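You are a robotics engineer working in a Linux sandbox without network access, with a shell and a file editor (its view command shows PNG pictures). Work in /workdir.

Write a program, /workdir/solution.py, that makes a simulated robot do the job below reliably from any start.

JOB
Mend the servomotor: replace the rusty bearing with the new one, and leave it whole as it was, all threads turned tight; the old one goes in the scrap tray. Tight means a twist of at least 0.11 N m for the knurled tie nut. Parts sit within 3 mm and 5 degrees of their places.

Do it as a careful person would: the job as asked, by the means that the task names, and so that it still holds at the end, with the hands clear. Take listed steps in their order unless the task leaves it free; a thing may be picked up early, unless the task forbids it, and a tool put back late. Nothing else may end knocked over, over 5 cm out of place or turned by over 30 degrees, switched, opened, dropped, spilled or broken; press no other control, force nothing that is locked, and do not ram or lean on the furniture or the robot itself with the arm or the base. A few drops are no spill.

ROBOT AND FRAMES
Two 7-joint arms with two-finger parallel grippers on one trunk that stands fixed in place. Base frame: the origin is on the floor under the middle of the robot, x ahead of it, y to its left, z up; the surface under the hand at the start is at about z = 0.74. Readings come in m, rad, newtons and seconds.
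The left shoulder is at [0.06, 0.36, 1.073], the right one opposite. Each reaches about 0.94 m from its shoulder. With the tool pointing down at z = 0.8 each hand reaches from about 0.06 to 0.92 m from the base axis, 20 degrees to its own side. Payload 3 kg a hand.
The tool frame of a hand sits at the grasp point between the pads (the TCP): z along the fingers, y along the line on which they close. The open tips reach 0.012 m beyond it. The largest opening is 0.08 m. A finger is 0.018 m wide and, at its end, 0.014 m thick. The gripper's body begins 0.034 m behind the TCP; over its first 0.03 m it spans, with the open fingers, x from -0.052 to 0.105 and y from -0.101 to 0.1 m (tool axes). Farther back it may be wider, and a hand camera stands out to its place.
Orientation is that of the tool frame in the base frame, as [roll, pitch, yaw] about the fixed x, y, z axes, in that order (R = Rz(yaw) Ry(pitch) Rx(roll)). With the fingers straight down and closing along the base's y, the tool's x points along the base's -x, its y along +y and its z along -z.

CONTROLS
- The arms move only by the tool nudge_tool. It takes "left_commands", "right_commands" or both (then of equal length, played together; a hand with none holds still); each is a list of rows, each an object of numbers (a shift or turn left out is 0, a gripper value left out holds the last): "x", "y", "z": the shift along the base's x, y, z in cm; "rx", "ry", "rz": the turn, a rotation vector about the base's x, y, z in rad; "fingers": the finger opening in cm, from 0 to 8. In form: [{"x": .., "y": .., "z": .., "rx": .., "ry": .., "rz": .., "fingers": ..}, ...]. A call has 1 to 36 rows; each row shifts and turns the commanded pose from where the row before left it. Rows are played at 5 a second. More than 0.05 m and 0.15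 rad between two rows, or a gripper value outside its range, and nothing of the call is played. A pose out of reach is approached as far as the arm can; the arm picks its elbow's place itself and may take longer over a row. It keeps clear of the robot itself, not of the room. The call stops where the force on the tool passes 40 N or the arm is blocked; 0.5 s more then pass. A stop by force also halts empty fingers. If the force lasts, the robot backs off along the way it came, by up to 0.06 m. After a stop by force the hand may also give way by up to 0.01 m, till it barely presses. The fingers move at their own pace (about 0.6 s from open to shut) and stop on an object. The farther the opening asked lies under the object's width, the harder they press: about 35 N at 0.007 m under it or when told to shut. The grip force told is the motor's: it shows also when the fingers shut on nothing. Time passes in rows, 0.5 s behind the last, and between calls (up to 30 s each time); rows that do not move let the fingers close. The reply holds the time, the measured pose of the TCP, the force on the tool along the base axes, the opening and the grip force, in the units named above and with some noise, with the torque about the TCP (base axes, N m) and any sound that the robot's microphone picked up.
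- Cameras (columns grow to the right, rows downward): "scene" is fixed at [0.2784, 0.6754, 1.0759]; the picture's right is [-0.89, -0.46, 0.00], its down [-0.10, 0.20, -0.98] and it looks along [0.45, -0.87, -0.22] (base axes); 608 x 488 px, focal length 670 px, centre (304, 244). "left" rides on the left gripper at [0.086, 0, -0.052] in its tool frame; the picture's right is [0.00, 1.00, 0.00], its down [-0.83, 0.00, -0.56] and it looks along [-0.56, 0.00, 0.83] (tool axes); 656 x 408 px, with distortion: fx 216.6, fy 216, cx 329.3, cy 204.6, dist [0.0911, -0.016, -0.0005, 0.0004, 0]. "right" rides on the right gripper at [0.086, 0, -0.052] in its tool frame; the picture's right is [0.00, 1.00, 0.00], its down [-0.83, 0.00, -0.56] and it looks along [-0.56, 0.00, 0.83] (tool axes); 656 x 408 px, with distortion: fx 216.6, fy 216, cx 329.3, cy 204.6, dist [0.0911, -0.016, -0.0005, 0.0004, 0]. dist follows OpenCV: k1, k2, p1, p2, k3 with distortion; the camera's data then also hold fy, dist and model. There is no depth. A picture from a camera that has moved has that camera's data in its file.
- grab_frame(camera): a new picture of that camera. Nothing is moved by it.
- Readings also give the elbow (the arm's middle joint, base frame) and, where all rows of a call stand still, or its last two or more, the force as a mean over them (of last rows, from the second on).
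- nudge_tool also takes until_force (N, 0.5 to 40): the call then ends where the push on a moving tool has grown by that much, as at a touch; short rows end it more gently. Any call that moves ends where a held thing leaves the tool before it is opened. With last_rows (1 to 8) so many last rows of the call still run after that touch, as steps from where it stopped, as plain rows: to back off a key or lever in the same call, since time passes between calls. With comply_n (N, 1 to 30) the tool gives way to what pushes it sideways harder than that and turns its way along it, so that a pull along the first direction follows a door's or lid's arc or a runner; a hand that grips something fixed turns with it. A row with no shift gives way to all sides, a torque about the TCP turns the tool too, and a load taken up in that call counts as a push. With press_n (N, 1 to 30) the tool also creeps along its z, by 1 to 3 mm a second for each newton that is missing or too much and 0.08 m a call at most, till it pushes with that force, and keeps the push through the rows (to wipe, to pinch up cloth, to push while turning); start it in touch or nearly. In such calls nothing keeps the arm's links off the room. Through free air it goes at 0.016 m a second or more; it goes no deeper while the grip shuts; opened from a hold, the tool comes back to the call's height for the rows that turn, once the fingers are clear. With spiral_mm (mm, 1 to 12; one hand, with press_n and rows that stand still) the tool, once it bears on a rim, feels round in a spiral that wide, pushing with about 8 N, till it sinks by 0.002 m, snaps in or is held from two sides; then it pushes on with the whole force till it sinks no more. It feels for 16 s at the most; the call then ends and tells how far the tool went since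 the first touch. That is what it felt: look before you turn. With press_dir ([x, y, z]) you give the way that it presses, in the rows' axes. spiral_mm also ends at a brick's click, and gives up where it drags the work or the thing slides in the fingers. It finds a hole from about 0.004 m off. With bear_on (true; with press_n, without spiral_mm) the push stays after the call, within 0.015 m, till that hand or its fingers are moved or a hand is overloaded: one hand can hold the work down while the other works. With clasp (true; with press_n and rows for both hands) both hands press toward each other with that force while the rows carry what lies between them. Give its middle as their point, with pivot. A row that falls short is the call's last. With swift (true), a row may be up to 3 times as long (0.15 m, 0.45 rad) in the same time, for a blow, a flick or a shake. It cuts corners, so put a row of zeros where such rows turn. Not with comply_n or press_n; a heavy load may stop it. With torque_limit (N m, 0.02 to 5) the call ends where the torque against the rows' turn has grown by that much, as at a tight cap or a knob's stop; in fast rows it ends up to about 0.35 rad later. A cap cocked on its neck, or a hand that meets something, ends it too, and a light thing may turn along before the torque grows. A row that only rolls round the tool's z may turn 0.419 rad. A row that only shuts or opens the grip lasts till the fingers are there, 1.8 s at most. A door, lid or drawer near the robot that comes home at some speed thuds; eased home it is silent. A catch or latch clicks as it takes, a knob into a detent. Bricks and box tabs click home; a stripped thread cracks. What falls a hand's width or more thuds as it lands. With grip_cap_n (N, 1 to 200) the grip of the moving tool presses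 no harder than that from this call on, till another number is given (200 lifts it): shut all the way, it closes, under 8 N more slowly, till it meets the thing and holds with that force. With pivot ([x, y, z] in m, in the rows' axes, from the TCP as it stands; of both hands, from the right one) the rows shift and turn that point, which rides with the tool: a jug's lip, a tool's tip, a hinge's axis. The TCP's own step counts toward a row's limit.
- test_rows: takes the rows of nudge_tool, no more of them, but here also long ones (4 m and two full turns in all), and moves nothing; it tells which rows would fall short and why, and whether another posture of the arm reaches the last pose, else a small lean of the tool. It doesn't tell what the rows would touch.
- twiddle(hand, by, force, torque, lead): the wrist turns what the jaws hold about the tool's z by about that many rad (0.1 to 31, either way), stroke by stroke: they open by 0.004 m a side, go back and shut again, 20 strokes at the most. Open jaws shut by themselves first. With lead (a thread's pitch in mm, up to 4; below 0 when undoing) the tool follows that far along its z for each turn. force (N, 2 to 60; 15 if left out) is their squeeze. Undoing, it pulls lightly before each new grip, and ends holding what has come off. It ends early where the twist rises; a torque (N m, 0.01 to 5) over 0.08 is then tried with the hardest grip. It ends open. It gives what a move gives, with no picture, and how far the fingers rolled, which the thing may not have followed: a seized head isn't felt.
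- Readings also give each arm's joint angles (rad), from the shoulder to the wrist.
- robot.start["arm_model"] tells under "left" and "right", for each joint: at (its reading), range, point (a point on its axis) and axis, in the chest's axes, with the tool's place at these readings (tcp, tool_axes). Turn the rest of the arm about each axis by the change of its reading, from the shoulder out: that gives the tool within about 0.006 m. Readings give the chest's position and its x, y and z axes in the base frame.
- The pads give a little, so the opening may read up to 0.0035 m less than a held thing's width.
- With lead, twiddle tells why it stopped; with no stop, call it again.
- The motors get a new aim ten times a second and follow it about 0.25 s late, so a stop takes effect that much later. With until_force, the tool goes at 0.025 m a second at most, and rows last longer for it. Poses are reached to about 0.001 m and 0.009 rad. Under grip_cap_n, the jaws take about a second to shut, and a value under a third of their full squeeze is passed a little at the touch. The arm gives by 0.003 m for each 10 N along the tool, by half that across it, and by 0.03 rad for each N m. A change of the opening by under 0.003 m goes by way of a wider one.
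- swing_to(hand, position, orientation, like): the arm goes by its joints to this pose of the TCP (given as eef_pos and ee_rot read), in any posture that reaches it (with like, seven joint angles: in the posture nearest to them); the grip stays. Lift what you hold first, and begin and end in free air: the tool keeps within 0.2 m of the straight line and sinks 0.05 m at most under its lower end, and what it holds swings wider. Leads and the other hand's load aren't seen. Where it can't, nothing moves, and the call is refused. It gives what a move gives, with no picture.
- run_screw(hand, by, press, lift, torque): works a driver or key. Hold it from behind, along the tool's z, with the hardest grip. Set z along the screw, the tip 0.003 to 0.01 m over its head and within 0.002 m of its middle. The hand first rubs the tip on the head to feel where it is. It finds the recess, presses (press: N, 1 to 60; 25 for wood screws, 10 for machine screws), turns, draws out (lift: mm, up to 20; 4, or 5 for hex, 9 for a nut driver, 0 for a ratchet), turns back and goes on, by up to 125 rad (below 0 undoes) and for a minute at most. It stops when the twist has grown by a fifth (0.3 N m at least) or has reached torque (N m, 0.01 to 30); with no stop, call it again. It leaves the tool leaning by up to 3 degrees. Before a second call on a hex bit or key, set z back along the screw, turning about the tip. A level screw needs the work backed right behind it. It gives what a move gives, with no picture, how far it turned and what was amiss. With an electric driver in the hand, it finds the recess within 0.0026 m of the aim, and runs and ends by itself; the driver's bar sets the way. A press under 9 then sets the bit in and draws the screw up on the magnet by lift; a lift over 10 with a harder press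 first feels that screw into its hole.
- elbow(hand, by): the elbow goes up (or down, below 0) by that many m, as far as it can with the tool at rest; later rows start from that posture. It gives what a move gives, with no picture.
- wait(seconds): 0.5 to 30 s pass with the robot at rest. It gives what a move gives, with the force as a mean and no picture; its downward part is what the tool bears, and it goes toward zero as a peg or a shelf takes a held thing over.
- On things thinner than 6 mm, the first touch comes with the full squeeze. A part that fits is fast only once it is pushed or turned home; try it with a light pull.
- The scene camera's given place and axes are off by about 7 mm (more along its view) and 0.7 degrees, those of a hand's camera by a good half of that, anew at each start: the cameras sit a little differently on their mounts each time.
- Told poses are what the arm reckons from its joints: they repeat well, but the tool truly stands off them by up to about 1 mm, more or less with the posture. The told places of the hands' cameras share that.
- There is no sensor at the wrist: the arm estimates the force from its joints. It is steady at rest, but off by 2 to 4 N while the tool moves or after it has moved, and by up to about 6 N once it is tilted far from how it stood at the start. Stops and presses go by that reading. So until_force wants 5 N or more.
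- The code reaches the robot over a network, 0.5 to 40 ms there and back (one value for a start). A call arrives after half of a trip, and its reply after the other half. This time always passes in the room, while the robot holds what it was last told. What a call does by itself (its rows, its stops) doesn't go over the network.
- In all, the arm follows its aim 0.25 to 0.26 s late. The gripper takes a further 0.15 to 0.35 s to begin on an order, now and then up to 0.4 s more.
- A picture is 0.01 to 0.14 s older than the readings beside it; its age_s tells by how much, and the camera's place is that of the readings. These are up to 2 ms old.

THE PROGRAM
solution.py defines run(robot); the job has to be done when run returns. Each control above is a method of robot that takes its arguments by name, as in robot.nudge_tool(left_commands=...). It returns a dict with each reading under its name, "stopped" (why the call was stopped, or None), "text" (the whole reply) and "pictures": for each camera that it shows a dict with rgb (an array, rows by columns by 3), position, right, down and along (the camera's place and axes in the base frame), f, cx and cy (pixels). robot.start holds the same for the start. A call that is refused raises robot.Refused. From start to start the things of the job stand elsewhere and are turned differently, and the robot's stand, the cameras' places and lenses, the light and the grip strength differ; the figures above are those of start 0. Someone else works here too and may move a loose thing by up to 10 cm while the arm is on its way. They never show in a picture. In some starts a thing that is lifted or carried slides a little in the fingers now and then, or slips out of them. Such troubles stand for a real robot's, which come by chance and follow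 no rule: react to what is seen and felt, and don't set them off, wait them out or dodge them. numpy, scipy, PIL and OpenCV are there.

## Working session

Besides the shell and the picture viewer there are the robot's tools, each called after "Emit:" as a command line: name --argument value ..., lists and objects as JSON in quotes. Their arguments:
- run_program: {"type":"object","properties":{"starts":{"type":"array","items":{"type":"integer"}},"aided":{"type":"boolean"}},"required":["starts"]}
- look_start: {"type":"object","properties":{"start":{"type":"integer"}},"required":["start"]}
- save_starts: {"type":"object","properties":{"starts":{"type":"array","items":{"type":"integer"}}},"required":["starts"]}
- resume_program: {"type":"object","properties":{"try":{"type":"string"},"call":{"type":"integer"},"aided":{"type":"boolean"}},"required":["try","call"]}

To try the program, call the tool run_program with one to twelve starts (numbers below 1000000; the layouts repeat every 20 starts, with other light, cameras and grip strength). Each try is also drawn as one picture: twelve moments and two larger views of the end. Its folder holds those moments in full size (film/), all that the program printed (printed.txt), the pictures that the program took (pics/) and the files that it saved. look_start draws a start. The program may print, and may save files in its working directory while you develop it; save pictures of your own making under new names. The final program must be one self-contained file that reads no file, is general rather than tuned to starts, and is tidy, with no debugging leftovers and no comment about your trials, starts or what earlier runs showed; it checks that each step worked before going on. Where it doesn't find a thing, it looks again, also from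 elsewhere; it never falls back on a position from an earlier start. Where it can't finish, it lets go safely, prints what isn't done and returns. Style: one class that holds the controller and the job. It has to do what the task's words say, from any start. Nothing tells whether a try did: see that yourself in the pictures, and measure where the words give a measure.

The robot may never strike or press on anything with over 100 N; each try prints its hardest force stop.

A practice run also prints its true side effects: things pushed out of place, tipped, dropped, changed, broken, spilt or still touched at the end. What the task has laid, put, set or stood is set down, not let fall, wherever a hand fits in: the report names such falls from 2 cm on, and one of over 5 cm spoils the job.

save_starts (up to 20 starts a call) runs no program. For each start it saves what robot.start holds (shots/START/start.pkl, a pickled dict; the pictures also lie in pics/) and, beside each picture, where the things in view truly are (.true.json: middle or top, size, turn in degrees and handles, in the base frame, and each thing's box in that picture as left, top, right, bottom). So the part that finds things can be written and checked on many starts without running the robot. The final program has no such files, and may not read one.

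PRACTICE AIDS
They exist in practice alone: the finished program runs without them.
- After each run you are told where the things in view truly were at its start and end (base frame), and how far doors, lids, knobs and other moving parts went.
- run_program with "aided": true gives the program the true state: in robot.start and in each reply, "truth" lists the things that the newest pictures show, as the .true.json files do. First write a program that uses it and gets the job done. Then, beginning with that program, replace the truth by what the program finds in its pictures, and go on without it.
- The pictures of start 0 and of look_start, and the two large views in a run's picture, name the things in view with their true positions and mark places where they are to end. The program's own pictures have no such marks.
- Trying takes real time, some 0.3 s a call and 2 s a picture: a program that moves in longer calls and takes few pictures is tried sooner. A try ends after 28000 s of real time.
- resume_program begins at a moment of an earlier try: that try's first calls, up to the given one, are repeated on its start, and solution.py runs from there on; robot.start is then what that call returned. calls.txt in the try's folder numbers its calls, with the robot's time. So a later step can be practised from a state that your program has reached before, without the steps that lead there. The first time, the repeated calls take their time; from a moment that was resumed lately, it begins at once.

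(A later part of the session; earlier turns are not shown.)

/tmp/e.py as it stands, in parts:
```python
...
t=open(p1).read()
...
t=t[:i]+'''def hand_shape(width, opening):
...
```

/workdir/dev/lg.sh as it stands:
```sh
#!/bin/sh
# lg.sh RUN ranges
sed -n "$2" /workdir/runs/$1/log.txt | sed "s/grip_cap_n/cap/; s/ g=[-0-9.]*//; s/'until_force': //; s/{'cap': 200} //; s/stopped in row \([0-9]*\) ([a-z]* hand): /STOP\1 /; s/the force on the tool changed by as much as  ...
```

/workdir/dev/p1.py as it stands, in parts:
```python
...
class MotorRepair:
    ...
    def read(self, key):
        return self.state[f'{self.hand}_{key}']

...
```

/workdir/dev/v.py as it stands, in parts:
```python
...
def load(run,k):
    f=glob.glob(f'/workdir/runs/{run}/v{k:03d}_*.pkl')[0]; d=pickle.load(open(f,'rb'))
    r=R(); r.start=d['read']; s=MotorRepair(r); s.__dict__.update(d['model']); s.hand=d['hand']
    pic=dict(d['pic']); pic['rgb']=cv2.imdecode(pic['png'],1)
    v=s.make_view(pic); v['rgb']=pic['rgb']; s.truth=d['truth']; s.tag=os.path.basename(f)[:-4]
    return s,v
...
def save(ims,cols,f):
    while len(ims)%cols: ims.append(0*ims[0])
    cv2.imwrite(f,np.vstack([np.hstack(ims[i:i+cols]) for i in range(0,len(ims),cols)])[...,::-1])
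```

```bash
cd /workdir; grep -n "v022\|v028\|v049\|v053" runs/025_start34/log.txt; n=$(grep -n "LOOK v022" runs/025_start34/log.txt | cut -d: -f1); dev/lg.sh 025_start34 "$n,$((n+40))p" 220; n=$(grep -n "LOOK v049" runs/025_start34/log.txt | cut -d: -f1); dev/lg.sh 025_start34 "$n,$((n+30))p" 220
cat > /tmp/a.py <<'E'
exec(open('dev/v.py').read())
ims=[]
for k in (21,23,24,49):
    s,v=load('025_start34',k); ims.append(v['rgb'])
    print(k,[(t['name'],(np.array(t['centre'])*1000).round(0)) for t in s.truth])
save(ims,2,'/tmp/a.png')
E
python /tmp/a.py
```

```text
221:LOOK v022_hover
279:LOOK v028_hover
579:LOOK v049_hover
612:LOOK v053_hover
LOOK v022_hover
 MATCH track stand q=0.60 [576.8 83. 739.1] h=67 t=0 err=[ -1.2 -0. -45.9] yaw=-113.0 tilt=0
 PLAN cap [576.8 83. 817.1] [-23. 0.] 0.071 crowd 0.0
pick t=299.7 p=[576.4 83. 862.3] e=[-0.4 0. 0.2] yaw=-23 pitch=-0 F=[0.1, -0.7, 0.1] w=0.0707 q7=0.175 
pick {10} t=302.0 p=[576.8 82.9 816.9] e=[-0. -0.1 -0.2] yaw=-23 pitch=-0 F=[1.1, -0.6, 0.9] w=0.0707 q7=0.192 
pick t=303.4 p=[576.8 82.8 816.9] e=[-0. -0.2 -0.2] yaw=-23 pitch=-0 F=[1.1, -0.4, 0.6] w=0.0578 q7=0.192 
pick {15} t=304.7 p=[576.5 83.1 829.5] e=[-0.3 0.1 0.4] yaw=-23 pitch=-0 F=[0.9, -0.6, -0.8] w=0.0578 q7=0.187 
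pick t=306.0 p=[576. 83.5 883.9] e=[-0.8 0.5 -0.2] yaw=-23 pitch=-0 F=[0.6, -0.1, -1.1] w=0.0578 q7=0.166 
bring t=308.6 p=[727.7 284. 806.4] e=[-0.2 -0.1 0.3] yaw=11 pitch=0 F=[1.4, -0.8, -1.8] w=0.0578 q7=0.304 
bring t=310.5 p=[728.5 284. 800.3] e=[ 0.6 -0.1 0.4] yaw=11 pitch=0 F=[0.5, -0.5, -1.5] w=0.0578 q7=0.304 
LOOK v023_bring
 GRASP cap [0.1 0. 5.7] slid=-0.1 lean=-0 err=[-0.6 -1. -1.4] yaw=-79.0 tilt=0
 MATCH track board q=0.45 [665.3 317.9 739.1] h=-80 t=0 err=[ -0.7 -1.1 -10.9] yaw=-79.0 tilt=0
bring t=311.6 p=[727.3 284.5 788.3] e=[-0.2 0.9 -0.5] yaw=11 pitch=0 F=[0.5, -0.4, -1.8] w=0.0578 q7=0.304 
lower {7} t=312.9 p=[727.6 284.3 781.8] e=[ 0.1 0.7 12. ] yaw=11 pitch=0 F=[0.5, 0.4, 1.6] w=0.0578 q7=0.302 STOP4 the force on the tool changed by as much as was asked; the commanded pose now lies on the row's line 
## TROUBLE something is in the way of the cap
make_safe t=313.8 p=[726.9 283.9 805.5] e=[-0.6 0.3 -0.6] yaw=10 pitch=0 F=[-0.4, 0.3, -2.7] w=0.0578 q7=0.297 
lay_on_mat t=316.8 p=[420.6 -24.4 822.9] e=[ 0.5 0.6 -1. ] yaw=0 pitch=-0 F=[-0.7, -0.2, -0.8] w=0.0578 q7=0.927 
lay_on_mat t=317.9 p=[419.8 -24.5 798.9] e=[-0.3 0.5 -0.9] yaw=0 pitch=0 F=[0.5, 0.0, 0.1] w=0.0578 q7=0.937 
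LOOK v024_lay_on_mat
 GRASP cap [ 0.1 -0. 5.4] slid=-0.2 lean=-0 err=[-1.3 -0.5 -1.5] yaw=-90.0 tilt=0
lower {7} t=320.1 p=[420.1 -24.8 760. ] e=[ 0.2 -0. -0.5] yaw=0 pitch=0 F=[-0.2, 0.4, -1.5] w=0.0578 q7=0.956 
lower {6} t=321.8 p=[420.4 -25.1 755.1] e=[ 0.5 -0.3 6.6] yaw=0 pitch=0 F=[1.2, 0.0, 0.4] w=0.0578 q7=0.958 STOP6 the force on the tool changed by as much as was asked; the commanded pose now lies on the row's line 
lower t=322.5 p=[420.3 -24.8 755.6] e=[ 0.4 -0. -0.2] yaw=0 pitch=0 F=[1.3, 0.1, -1.1] w=0.0578 q7=0.958 
let_go t=323.4 p=[420.3 -24.8 755.7] e=[ 0.4 -0. -0.1] yaw=0 pitch=0 F=[0.9, 0.4, 0.0] w=0.0718 q7=0.958 
let_go t=324.7 p=[420.5 -24.3 790.8] e=[ 0.6 0.5 -0. ] yaw=0 pitch=0 F=[0.1, -0.4, 0.1] w=0.0718 q7=0.939 
## search cap
 PLAN cap [420.2 -24.8 756.2] [0. 0.] 0.071 crowd 0.0
hover t=325.5 p=[420.4 -24.6 823.5] e=[ 0.5 0.2 -0.4] yaw=0 pitch=-0 F=[1.8, 0.7, 0.4] w=0.0718 q7=0.922 
hover t=328.4 p=[419.9 -24.6 824.2] e=[-0.3 0.2 0.1] yaw=-90 pitch=-0 F=[0.9, -0.8, -0.2] w=0.0718 q7=-0.485 
hover t=329.5 p=[419.8 -24.5 790.7] e=[-0.4 0.3 -0.5] yaw=-90 pitch=-0 F=[2.2, -0.4, 0.0] w=0.0718 q7=-0.433 
LOOK v025_hover
 SPOT cap q=0.71 [420.4 -24.9 749.1] h=-0 t=0 err=[-1.6 0.1 -1.9] yaw=-90.0 tilt=0
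 SPOT cap q=0.21 [299.2 3.6 768.1] h=-165 t=90 err=[-122.8 28.6 17.1] yaw=-90.0 tilt=0
 SPOT cap q=0.11 [488.1 50.9 768.1] h=-195 t=90 err=[66.1 75.9 17.1] yaw=-90.0 tilt=0
 MATCH examine cap q=0.68 [420.4 -24. 750.2] h=90 t=0 err=[-1.6 1. -0.8] yaw=-90.0 tilt=0
 MATCH examine cap q=0.73 [420.4 -24.9 749.1] h=-0 t=0 err=[-1.6 0.1 -1.9] yaw=-90.0 tilt=0
 PLAN cap [420.4 -24.9 755.1] [-0. 0.] 0.071 crowd 0.0
hover t=333.8 p=[420. -24.3 823.6] e=[-0. 0.3 -0.4] yaw=-90 pitch=-0 F=[1.1, -0.2, -0.6] w=0.0718 q7=-0.478 
hover t=336.7 p=[419.9 -24.5 824.1] e=[-0.5 0.4 0. ] yaw=0 pitch=-0 F=[0.3, 0.3, -0.6] w=0.0718 q7=0.922 
hover t=337.8 p=[420.1 -24.1 789.9] e=[-0.3 0.8 -0.2] yaw=-0 pitch=-0 F=[1.8, 0.0, -2.1] w=0.0718 q7=0.937 
LOOK v049_hover
 MATCH find pulley q=0.01 [643.5 280. 757.1] h=101 t=0 err=[-98.5 10. -0.9] yaw=-107.0 tilt=0
## search pulley
 PLAN pulley [643. 278.7 763.1] [-10. 0.] 0.033 crowd 0.0
hover t=728.0 p=[642.9 279.3 813.5] e=[-0.2 0.4 -0.4] yaw=-10 pitch=0 F=[0.1, 0.3, -0.1] w=0.033 q7=0.01 
hover t=730.9 p=[642.9 279.1 814. ] e=[-0.1 0.4 -0.1] yaw=-100 pitch=0 F=[0.1, 0.9, -0.3] w=0.033 q7=-1.368 
hover t=732.0 p=[642.8 278.8 797.3] e=[-0.2 0.1 -0.8] yaw=-100 pitch=0 F=[0.1, -1.1, 0.5] w=0.033 q7=-1.351 
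LOOK v050_hover
 SPOT pulley q=0.56 [742.8 266.9 758.1] h=-46 t=90 err=[ 0.8 -3.1 0.1] yaw=-107.0 tilt=0
 SPOT pulley q=0.09 [292. 85.7 749.1] h=-60 t=90 err=[-450. -184.3 -8.9] yaw=-107.0 tilt=0
 SPOT pulley q=0.08 [289.2 146.2 748.1] h=0 t=0 err=[-452.8 -123.8 -9.9] yaw=-107.0 tilt=0
 MATCH examine pulley q=0.00 [642.9 278.7 757.1] h=101 t=0 err=[-99.1 8.7 -0.9] yaw=-107.0 tilt=0
## EXAM pulley q=0.00 [642.9 278.7 757.1] h=101 t=0 err=[-99.1 8.7 -0.9] yaw=-107.0 tilt=0
sightings t=733.7 p=[642.8 279.5 814. ] e=[-0.1 0.8 -0. ] yaw=-100 pitch=0 F=[-0.2, 0.6, 0.5] w=0.033 q7=-1.365 
sightings t=736.8 p=[642.5 279.7 908.9] e=[-0.5 1. -0.2] yaw=0 pitch=0 F=[0.6, 0.0, 0.2] w=0.033 q7=0.175 
sightings t=737.9 p=[642.7 279.5 909.2] e=[-0.3 0.8 0.1] yaw=-0 pitch=0 F=[0.6, -0.3, -0.5] w=0.033 q7=0.171 
sightings t=739.4 p=[642.7 279.6 909.1] e=[-0.3 0.9 0. ] yaw=-0 pitch=0 F=[0.6, -0.3, -0.5] w=0.08 q7=0.171 
LOOK v051_sightings
 SPOT pulley q=0.85 [740.5 269. 757.1] h=-180 t=180 err=[-1.5 -1. -0.9] yaw=-107.0 tilt=0
 SPOT pulley q=0.29 [795.9 560.9 749.1] h=-131 t=90 err=[ 53.9 290.9 -8.9] yaw=-107.0 tilt=0
 SPOT pulley q=0.25 [612.9 547.4 749.1] h=-103 t=90 err=[-129.1 277.4 -8.9] yaw=-107.0 tilt=0
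 PLAN pulley [740.5 269. 763.6] [-130. 52.] 0.033 crowd 0.0
hover t=742.9 p=[642.7 279.6 909.1] e=[-0.2 0.5 0. ] yaw=-0 pitch=0 F=[1.0, -0.1, 0.0] w=0.0333 q7=0.171 
hover t=744.4 p=[740.4 269.5 803.8] e=[-0.1 0.5 -0.3] yaw=-40 pitch=0 F=[1.1, 0.5, 1.0] w=0.0333 q7=-0.454 
hover t=745.5 p=[740.2 269.4 798.3] e=[-0.3 0.4 -0.3] yaw=-40 pitch=0 F=[-0.7, 0.5, -1.0] w=0.0333 q7=-0.449 
LOOK v052_hover
 SPOT pulley q=0.80 [741.1 269.4 757.1] h=0 t=0 err=[-0.9 -0.6 -0.9] yaw=-107.0 tilt=0
 MATCH examine pulley q=0.78 [741.1 269.4 757.1] h=-180 t=180 err=[-0.9 -0.6 -0.9] yaw=-107.0 tilt=0
 MATCH examine pulley q=0.80 [741.1 269.4 757.1] h=0 t=0 err=[-0.9 -0.6 -0.9] yaw=-107.0 tilt=0
 PLAN pulley [741.1 269.4 763.1] [-10. 0.] 0.033 crowd 0.0
hover t=746.8 p=[740.1 269.8 804.2] e=[-0.3 0.6 0.1] yaw=-40 pitch=0 F=[-0.1, -0.4, -0.7] w=0.0333 q7=-0.45 
21 [('motor service stand', array([578.,  83., 785.])), ('motor rotor', array([578.,  83., 801.])), ('new bearing', array([620., 239., 758.])), ('motor front cap', array([578.,  83., 813.])), ('knurled tie nut', array([688., 359., 758.])), ('knurled tie nut', array([635., 349., 758.])), ('belt pulley', array([741., 270., 758.])), ('motor parts board', array([666., 319., 750.])), ('blue shop towel', array([619., 582., 756.])), ('yellow duster', array([888., 593., 754.])), ('scrap tray', array([ 665., -211.,  752.])), ('servomotor leaflet', array([943.,  44., 873.]))]
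23 [('motor service stand', array([578.,  83., 785.])), ('motor rotor', array([578.,  83., 801.])), ('new bearing', array([620., 239., 758.])), ('motor front cap', array([729., 285., 796.])), ('knurled tie nut', array([688., 359., 758.])), ('knurled tie nut', array([635., 349., 758.])), ('belt pulley', array([741., 270., 758.])), ('motor parts board', array([666., 319., 750.])), ('servomotor leaflet', array([943.,  44., 873.])), ('blue shop towel', array([619., 582., 756.])), ('yellow duster', array([888., 593., 754.])), ('scrap tray', array([ 665., -211.,  752.]))]
24 [('motor service stand', array([578.,  83., 785.])), ('motor rotor', array([578.,  83., 801.])), ('new bearing', array([620., 239., 758.])), ('motor front cap', array([421., -24., 795.])), ('knurled tie nut', array([688., 359., 758.])), ('knurled tie nut', array([635., 349., 758.])), ('belt pulley', array([742., 270., 758.])), ('scrap tray', array([ 665., -211.,  752.])), ('motor parts board', array([666., 319., 750.]))]
49 [('motor service stand', array([578.,  83., 785.])), ('new bearing', array([578.,  83., 809.])), ('motor front cap', array([578.,  83., 813.])), ('knurled tie nut', array([608.,  96., 831.])), ('knurled tie nut', array([547.,  71., 831.])), ('belt pulley', array([742., 270., 758.])), ('rusty bearing', array([ 663., -213.,  747.])), ('motor parts board', array([666., 319., 750.])), ('blue shop towel', array([619., 582., 756.])), ('servomotor leaflet', array([943.,  44., 873.])), ('scrap tray', array([ 666., -212.,  752.])), ('yellow duster', array([888., 593., 754.]))]
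```

View /tmp/a.png

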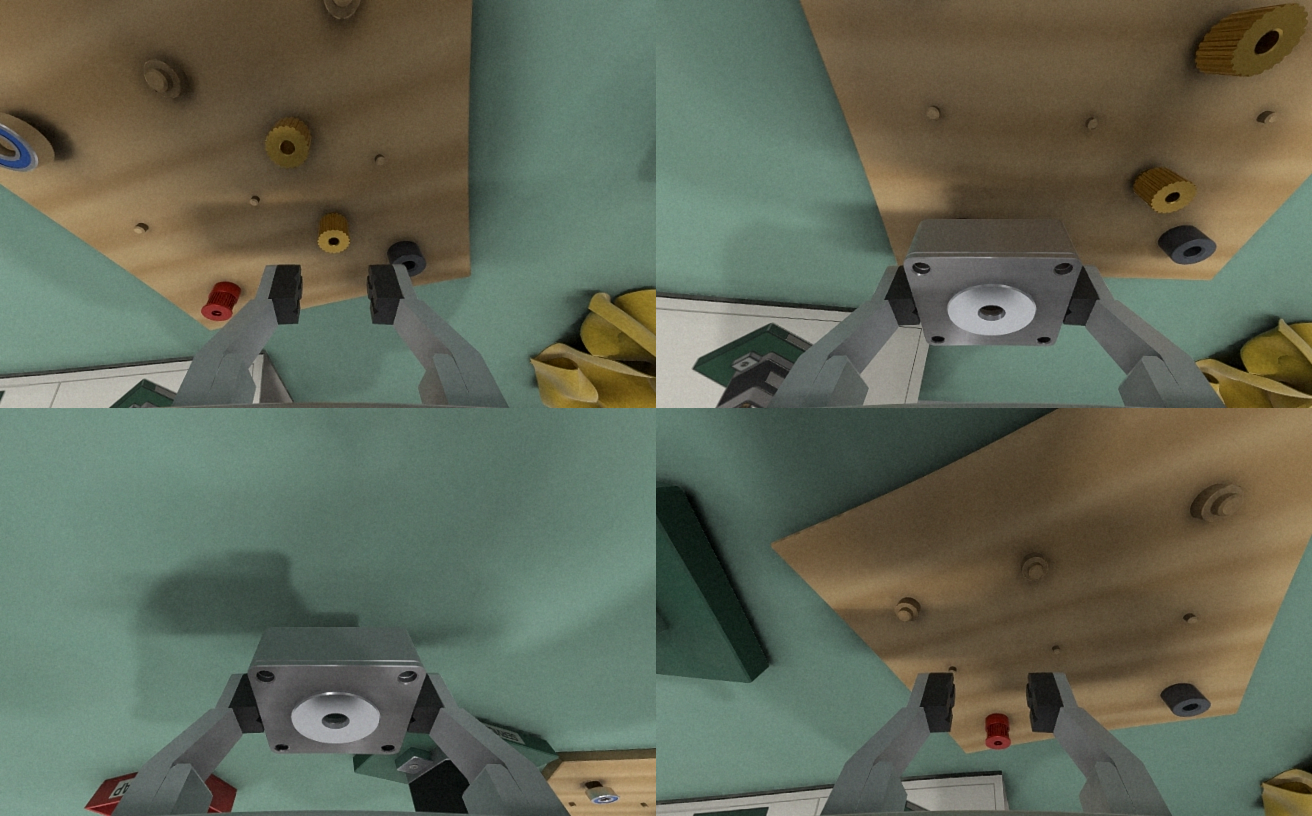

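```bash
cd /workdir; n=$(grep -n "STEP screw_on second" runs/025_start23/log.txt | cut -d: -f1); dev/lg.sh 025_start23 "$n,$((n+75))p" 260 | grep -v "^regrip_nut t=" | cut -c1-250
```

```text
## STEP screw_on second nut
 PLAN second nut [656.6 297.6 766.2] [-10. 0.] 0.03 crowd 0.0
hover t=591.8 p=[514.6 -89.9 880.1] e=[-0.2 0.2 -0.1] yaw=-129 pitch=0 F=[0.8, 0.2, 0.1] w=0.03 q7=-1.18 
hover t=592.5 p=[514.5 -89.8 884.9] e=[-0.3 0.3 -0.3] yaw=-129 pitch=0 F=[1.2, -0.4, 0.5] w=0.03 q7=-1.183 
hover t=596.1 p=[657.4 297.2 805.3] e=[ 0.8 -0.4 -0.8] yaw=-10 pitch=-0 F=[-1.2, -1.0, 2.5] w=0.03 q7=0.005 
hover t=597.2 p=[657.4 297.2 800.7] e=[ 0.8 -0.4 -0.5] yaw=-10 pitch=0 F=[0.1, -0.2, 1.9] w=0.03 q7=0.005 
LOOK v043_hover
 MATCH find second nut q=0.80 [656.5 297.8 758.7] h=80 t=0 err=[ 0.5 -0.2 0.7] yaw=-128.0 tilt=0
 PLAN second nut [656.5 297.8 766.2] [-10. 0.] 0.03 crowd 0.0
pick t=598.5 p=[657.4 297.2 800.7] e=[ 0.9 -0.6 -0.2] yaw=-10 pitch=0 F=[0.2, -0.3, 1.5] w=0.03 q7=0.005 
pick {10} t=600.5 p=[656.4 297.3 765.4] e=[-0.1 -0.5 -0.8] yaw=-10 pitch=0 F=[-0.8, -0.1, 1.8] w=0.03 q7=0.012 ['nut -128.0 0.758 0']
pick t=601.6 p=[656.4 297.4 765.2] e=[-0.1 -0.4 -1. ] yaw=-10 pitch=0 F=[-1.4, -0.2, 2.6] w=0.016 q7=0.012 ['nut -128.0 0.759 0']
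pick {15} t=602.9 p=[656.3 297.5 777.3] e=[-0.2 -0.3 -0.9] yaw=-10 pitch=0 F=[-0.5, 0.0, 0.8] w=0.016 q7=0.009 ['nut -128.0 0.771 0']
pick t=603.8 p=[656.7 297.9 805.5] e=[ 0.2 0.1 -0.3] yaw=-10 pitch=0 F=[0.2, 0.5, 1.5] w=0.016 q7=0.002 ['nut -128.0 0.799 0']
bring t=606.4 p=[543.7 -31.8 884.4] e=[-0.3 -0.7 -0.8] yaw=19 pitch=-0 F=[-0.1, 0.6, 1.0] w=0.016 q7=1.063 ['nut -100.0 0.878 0']
bring t=607.6 p=[543.6 -32.2 861.1] e=[-0.4 -1.1 -1.1] yaw=19 pitch=0 F=[0.3, 0.5, 1.4] w=0.016 q7=1.075 ['nut -99.0 0.855 0']
LOOK v044_bring
 GRASP second nut [-0.1 0. 6.1] slid=-0.4 lean=-0 err=[ 0.7 -0.2 -0. ] yaw=-99.0 tilt=0
 MATCH track stand q=0.56 [528.8 -60.8 740.2] h=109 t=0 err=[ -0.2 0.2 -44.8] yaw=-71.0 tilt=0
bring t=608.8 p=[543.6 -30.3 851.2] e=[0.1 0.7 0.4] yaw=19 pitch=0 F=[0.4, 0.8, 2.0] w=0.016 q7=1.073 ['nut -99.0 0.844 0']
slip_on {7} t=610.2 p=[543.5 -30.7 843. ] e=[-0. 0.3 5.2] yaw=19 pitch=0 F=[0.6, 1.2, 1.4] w=0.016 q7=1.075 STOP5 the force on the tool changed by as much as was asked; the commanded pose now lies on the row's line ['nut -100.0 0.836 0']
regrip_nut {'cap': 12} t=615.5 p=[543.3 -30.5 843.7] e=[-0.3 0.5 1. ] yaw=52 pitch=0 F=[1.2, 1.9, 0.9] w=0.0164 q7=1.588 ['nut -100.0 0.838 0']
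screw_down {'press_n': 4} t=619.4 p=[542.7 -30.5 841.9] e=[-0.9 0.5 -0.8] yaw=132 pitch=0 F=[-5.4, 5.3, 3.5] w=0.0164 q7=-2.822 ['nut -14.0 0.836 0']
regrip_nut {'cap': 12} t=626.9 p=[543.1 -30.4 842.8] e=[-0.5 0.6 0.1] yaw=52 pitch=0 F=[-1.7, 1.4, 2.4] w=0.0164 q7=1.573 ['nut -14.0 0.836 0']
screw_down {'press_n': 4} t=630.8 p=[542.9 -30.7 842.1] e=[-0.7 0.3 -0.6] yaw=131 pitch=0 F=[-1.9, 1.8, 2.8] w=0.0164 q7=-2.84 ['nut 69.0 0.835 0']
regrip_nut {'cap': 12} t=637.6 p=[542.8 -31.3 842.3] e=[-0.8 -0.3 -0.4] yaw=52 pitch=0 F=[-2.6, 0.0, 0.5] w=0.0164 q7=1.56 ['nut 69.0 0.835 0']
screw_down t=640.5 p=[543. -31.1 841.9] e=[-0.6 -0.1 -0.2] yaw=132 pitch=-0 F=[-2.6, 3.0, 1.5] w=0.0164 q7=-2.841 ['nut 148.0 0.834 0']
regrip_nut {'cap': 12} t=646.8 p=[542.6 -31.1 842.1] e=[-1. -0.1 -0.6] yaw=52 pitch=0 F=[-2.0, 0.0, 1.1] w=0.0164 q7=1.557 ['nut 148.0 0.834 0']
screw_down t=649.7 p=[542.8 -30.7 842. ] e=[-0.8 0.3 -0.1] yaw=131 pitch=0 F=[-4.9, 0.1, 2.1] w=0.0164 q7=-2.836 ['nut -128.0 0.834 0']
regrip_nut {'cap': 12} t=655.9 p=[542.8 -31.1 842.2] e=[-0.8 -0.1 -0.5] yaw=52 pitch=0 F=[-1.9, 2.5, 0.3] w=0.0164 q7=1.562 ['nut -128.0 0.834 0']
screw_down t=658.9 p=[543.1 -31.4 842.6] e=[-0.5 -0.4 0.5] yaw=132 pitch=-0 F=[-1.5, 1.1, 2.0] w=0.0164 q7=-2.847 ['nut -38.0 0.833 0']
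regrip_nut {'cap': 12} t=665.2 p=[543. -30.8 842.3] e=[-0.6 0.2 -0.4] yaw=52 pitch=0 F=[-2.2, 3.3, 2.4] w=0.0164 q7=1.555 ['nut -37.0 0.833 0']
screw_down t=668.1 p=[543.3 -31.4 842.3] e=[-0.3 -0.4 0.2] yaw=132 pitch=0 F=[-0.2, -0.9, 0.6] w=0.0164 q7=-2.834 ['nut 51.0 0.833 0']
regrip_nut {'cap': 12} t=674.7 p=[542.7 -31.3 842.8] e=[-0.9 -0.3 0.1] yaw=52 pitch=-0 F=[-4.0, 1.9, 1.6] w=0.0164 q7=1.566 ['nut 51.0 0.833 0']
screw_down t=677.6 p=[543.1 -30.9 842.8] e=[-0.5 0.1 0.7] yaw=132 pitch=0 F=[-1.3, 1.1, 1.0] w=0.0164 q7=-2.843 ['nut 133.0 0.832 0']
regrip_nut {'cap': 12} t=683.9 p=[543.1 -30.5 842.6] e=[-0.5 0.5 -0.1] yaw=53 pitch=0 F=[-1.4, 0.6, 2.9] w=0.0164 q7=1.56 ['nut 134.0 0.832 0']
screw_down t=686.8 p=[543.3 -31.3 842.9] e=[-0.3 -0.3 0.8] yaw=132 pitch=-0 F=[1.8, -0.3, 1.8] w=0.0164 q7=-2.84 ['nut -129.0 0.831 0']
regrip_nut {'cap': 12} t=693.3 p=[543.2 -30.6 842.7] e=[-0.4 0.4 0. ] yaw=52 pitch=0 F=[-2.4, 3.2, 2.6] w=0.016 q7=1.566 ['nut -129.0 0.831 0']
screw_down t=696.2 p=[543.5 -31.5 842.8] e=[-0.1 -0.5 0.7] yaw=132 pitch=-0 F=[0.0, -0.8, 1.5] w=0.0164 q7=-2.84 ['nut -139.0 0.831 0']
screw_down {'hand': 'left', 'by': 9.0, 'force': 30, 'torque': 0.12, 'lead': 0.8} t=712.1 p=[543. -30.6 842.7] e=[-0.6 0.4 0. ] yaw=-92 pitch=-0 F=[1.3, 0.7, 1.2] w=0.0257 q7=-0.688 the twist at the wrist rose to the torque asked for ['fingers rolled:
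regrip_nut {'cap': 26} t=717.0 p=[542.9 -30.8 843.5] e=[-0.7 0.2 0.8] yaw=-54 pitch=0 F=[-0.5, 1.1, 3.6] w=0.0156 q7=-0.094 ['nut -139.0 0.831 0']
screw_down t=718.6 p=[542.9 -30.9 843.4] e=[-0.7 0.1 0.7] yaw=-122 pitch=0 F=[0.8, -0.5, 1.5] w=0.016 q7=-1.164 ['nut -148.0 0.831 0']
```

```bash
cd /workdir; n=$(grep -n "STEP screw_on first" runs/025_start35/log.txt | cut -d: -f1); dev/lg.sh 025_start35 "$n,$((n+40))p" 330
```

```text
## STEP screw_on first nut
 PLAN first nut [627.3 349.4 766.2] [-10. 0.] 0.03 crowd 0.0
hover t=494.3 p=[655.4 -22.3 853.5] e=[0. 0.1 0. ] yaw=12 pitch=0 F=[0.2, -0.7, 0.0] w=0.03 q7=0.796 
hover t=495.1 p=[655.4 -22.1 884.6] e=[ 0. 0.3 -0.6] yaw=12 pitch=0 F=[-1.2, -1.5, -1.1] w=0.03 q7=0.794 
hover t=497.8 p=[626.9 348.9 806.6] e=[-0.4 -0.5 -0.6] yaw=-11 pitch=0 F=[0.0, -2.1, -0.2] w=0.03 q7=-0.154 
hover t=498.9 p=[626.7 349. 800.9] e=[-0.6 -0.4 -0.3] yaw=-10 pitch=0 F=[0.1, -1.1, 0.4] w=0.03 q7=-0.148 
LOOK v043_hover
 MATCH find first nut q=0.82 [627.5 349.4 758.7] h=82 t=0 err=[ 0.5 -0.6 0.7] yaw=-137.0 tilt=0
 PLAN first nut [627.5 349.4 766.2] [-10. 0.] 0.03 crowd 0.0
pick t=500.2 p=[627.3 349. 801.2] e=[-0.2 -0.4 0.2] yaw=-10 pitch=0 F=[0.0, -0.9, 0.2] w=0.03 q7=-0.148 
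pick {10} t=502.1 p=[627.7 348.9 766. ] e=[ 0.2 -0.5 -0.2] yaw=-10 pitch=0 F=[0.4, -0.9, -0.4] w=0.03 q7=-0.145 ['nut -137.0 0.758 0']
pick t=503.2 p=[627.6 348.9 765.8] e=[ 0.1 -0.5 -0.4] yaw=-10 pitch=0 F=[0.3, -0.9, -0.4] w=0.016 q7=-0.145 ['nut -136.0 0.759 0']
pick {15} t=504.6 p=[627.2 349. 777.7] e=[-0.3 -0.4 -0.5] yaw=-10 pitch=0 F=[0.3, -0.9, -1.7] w=0.016 q7=-0.147 ['nut -136.0 0.77 0']
pick t=505.5 p=[627.4 349.3 807. ] e=[-0.1 -0.1 -0.2] yaw=-10 pitch=0 F=[-0.1, -0.8, -1.1] w=0.016 q7=-0.148 ['nut -136.0 0.8 0']
bring t=508.2 p=[637.1 -50. 884.5] e=[-0.7 0.2 -0.7] yaw=11 pitch=-0 F=[0.2, -0.8, -1.0] w=0.016 q7=0.84 ['nut -115.0 0.877 0']
bring t=509.4 p=[636.9 -50.1 862.5] e=[-0.9 0.1 -0.3] yaw=12 pitch=0 F=[-0.1, -1.1, -0.7] w=0.016 q7=0.846 ['nut -114.0 0.855 0']
LOOK v044_bring
 GRASP first nut [0.1 0. 6.7] slid=-0.4 lean=-0 err=[ 0.8 -0.2 0.8] yaw=-114.0 tilt=0
 MATCH track stand q=0.56 [655.8 -22.5 740.2] h=102 t=0 err=[ 0.8 -0.5 -44.8] yaw=-77.0 tilt=0
bring t=510.5 p=[637.9 -50.2 851.4] e=[0. 0.1 0. ] yaw=12 pitch=0 F=[-0.6, -0.5, 0.4] w=0.016 q7=0.846 ['nut -114.0 0.842 1']
slip_on {7} t=511.8 p=[638.2 -50.3 845.6] e=[0.3 0. 7.2] yaw=12 pitch=0 F=[-0.2, -0.6, 0.3] w=0.016 q7=0.846 STOP4 the force on the tool changed by as much as was asked; the commanded pose now lies on the row's line ['nut -114.0 0.836 0']
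slip_on {'press_n': 8, 'spiral_mm': 3, 'press_dir': [0, 0, -1]} t=515.2 p=[638.1 -50.2 845.5] e=[ 0.2 0.1 -0.1] yaw=12 pitch=-0 F=[0.6, -0.4, 0.4] w=0.016 q7=0.85 STOP3 it sank and bears again, or is held from two sides; the commanded pose is now the measured one ['the left tool went since the first touch: [-0.0001, 0.0, 0.0]', 
slip_on {7} t=516.3 p=[638.1 -50.2 845.5] e=[0. 0. 7.1] yaw=12 pitch=-0 F=[0.5, -0.2, 0.7] w=0.016 q7=0.85 STOP3 the force on the tool changed by as much as was asked; the commanded pose now lies on the row's line ['nut -115.0 0.836 0']
slip_on {'press_n': 8, 'spiral_mm': 3, 'press_dir': [0, 0, -1]} t=522.2 p=[638.2 -50.2 845.3] e=[ 0.1 0. -0.2] yaw=12 pitch=-1 F=[0.1, -0.3, 0.8] w=0.016 q7=0.852 STOP3 it sank and bears again, or is held from two sides; the commanded pose is now the measured one ['the left tool went since the first touch: [0.0001, 0.0, -0.0002]
slip_on {7} t=523.3 p=[638.2 -50.2 845.3] e=[0. 0. 6.9] yaw=12 pitch=-1 F=[0.4, -0.5, 0.2] w=0.016 q7=0.852 STOP3 the force on the tool changed by as much as was asked; the commanded pose now lies on the row's line ['nut -115.0 0.836 0']
slip_on {'press_n': 8, 'spiral_mm': 3, 'press_dir': [0, 0, -1]} t=527.0 p=[638.2 -50.2 845.3] e=[0. 0. 0.] yaw=12 pitch=-1 F=[1.0, -1.5, 0.4] w=0.016 q7=0.853 STOP3 it sank and bears again, or is held from two sides; the commanded pose is now the measured one ['the left tool went since the first touch: [-0.0001, 0.0, 0.0]', 'nut
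## TROUBLE the first nut does not slide on
make_safe t=527.9 p=[638.5 -49.3 885. ] e=[ 0.3 0.9 -0.2] yaw=12 pitch=0 F=[0.1, -1.5, 0.1] w=0.0158 q7=0.845 ['nut -115.0 0.87 3']
bring t=530.7 p=[626.3 349.3 806.9] e=[-0.8 0.6 -0.3] yaw=-7 pitch=0 F=[-1.4, -1.5, 0.2] w=0.0156 q7=-0.093 ['nut -135.0 0.789 3']
bring t=531.8 p=[627.3 349.3 801.7] e=[0.2 0.6 0.3] yaw=-7 pitch=0 F=[-0.3, -1.5, 0.0] w=0.0156 q7=-0.091 ['nut -135.0 0.784 3']
LOOK v045_bring
 GRASP first nut [ 0.1 0. 17.8] slid=11.1 lean=-5 err=[ 1.1 -0.7 -0.1] yaw=-135.0 tilt=3
 MATCH track board q=0.62 [653.1 315.6 740.2] h=-87 t=0 err=[ 0.1 -1.4 -9.8] yaw=-87.0 tilt=0
bring t=532.7 p=[625.1 349.6 801.7] e=[-0. 0. 0.3] yaw=-7 pitch=-5 F=[-0.3, -1.7, 0.2] w=0.0156 q7=-0.108 ['nut -135.0 0.784 2']
lower {7} t=534.1 p=[624.9 349.4 782.5] e=[-0.2 -0.2 0.1] yaw=-7 pitch=-5 F=[-0.7, -1.9, -1.1] w=0.0156 q7=-0.106 ['nut -135.0 0.765 2']
lower {6} t=536.0 p=[625.7 349.3 776.1] e=[ 0.6 -0.3 5.7] yaw=-7 pitch=-5 F=[-0.3, -1.1, -0.4] w=0.0156 q7=-0.106 STOP7 the force on the tool changed by as much as was asked; the commanded pose now lies on the row's line ['nut -135.0 0.759 0']
lower t=536.7 p=[624.7 350.6 776.9] e=[-0.4 1. 0.1] yaw=-7 pitch=-5 F=[-0.8, -1.1, -0.8] w=0.0156 q7=-0.108 ['nut -135.0 0.76 0']
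let_go t=537.6 p=[624.6 350.1 776.9] e=[-0.5 0.5 0.1] yaw=-7 pitch=-5 F=[-0.8, -1.1, -0.1] w=0.0306 q7=-0.11 ['nut -135.0 0.758 0']
let_go t=538.9 p=[624.1 350.3 811.8] e=[-1. 0.7 -0. ] yaw=-7 pitch=-5 F=[-0.4, -0.5, 0.1] w=0.0306 q7=-0.112 
LOOK v046_set_down
 MATCH set_down first nut q=0.81 [625. 349.5 758.7] h=83 t=0 err=[ 1. -0.5 0.7] yaw=-135.0 tilt=0
```

```bash
cd /workdir; cat > /tmp/b.py <<'E'
import pickle,glob,numpy as np,os
for run in sorted(glob.glob('runs/0[12]*')):
    fs=sorted(glob.glob(run+'/v*.pkl'))
    if len(fs)<20: continue
    last={}; out=[]; held_since=set()
    for f in fs:
        d=pickle.load(open(f,'rb'))
        if 'model' not in d: break
        h=d['model']['held']; lost=d['model'].get('lost',{})
        for t in d['truth']:
            n=t['name']; c=np.array(t['centre'])
            if 'nut' in n: 
                continue
            if n in last:
                k=np.linalg.norm(c[:2]-last[n][0][:2])
                if k>0.012 and abs(c[2]-last[n][0][2])<0.002 and c[2]<0.79: out.append(f"{n} {k*1000:.0f}mm {last[n][1]}->{os.path.basename(f)[:4]}")
            last[n]=(c,os.path.basename(f)[:4])
    if out: print(run[5:],out[:5])
E
python /tmp/b.py
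```

```text
019_start1 ['preload spacer 49mm v031->v034']
020_start2 ['motor front cap 188mm v040->v041']
022_start5 ['belt pulley 64mm v050->v051']
022_start6 ['preload spacer 20mm v039->v040']
023_start6 ['motor front cap 25mm v051->v052']
023_start9 ['belt pulley 237mm v017->v018', 'preload spacer 17mm v040->v041', 'preload spacer 74mm v041->v042', 'motor front cap 250mm v055->v056', 'motor front cap 151mm v056->v057']
024_start4 ['belt pulley 64mm v069->v070']
025_start22 ['belt pulley 65mm v047->v048']
025_start29 ['preload spacer 64mm v031->v034']
025_start34 ['belt pulley 98mm v018->v019']
```

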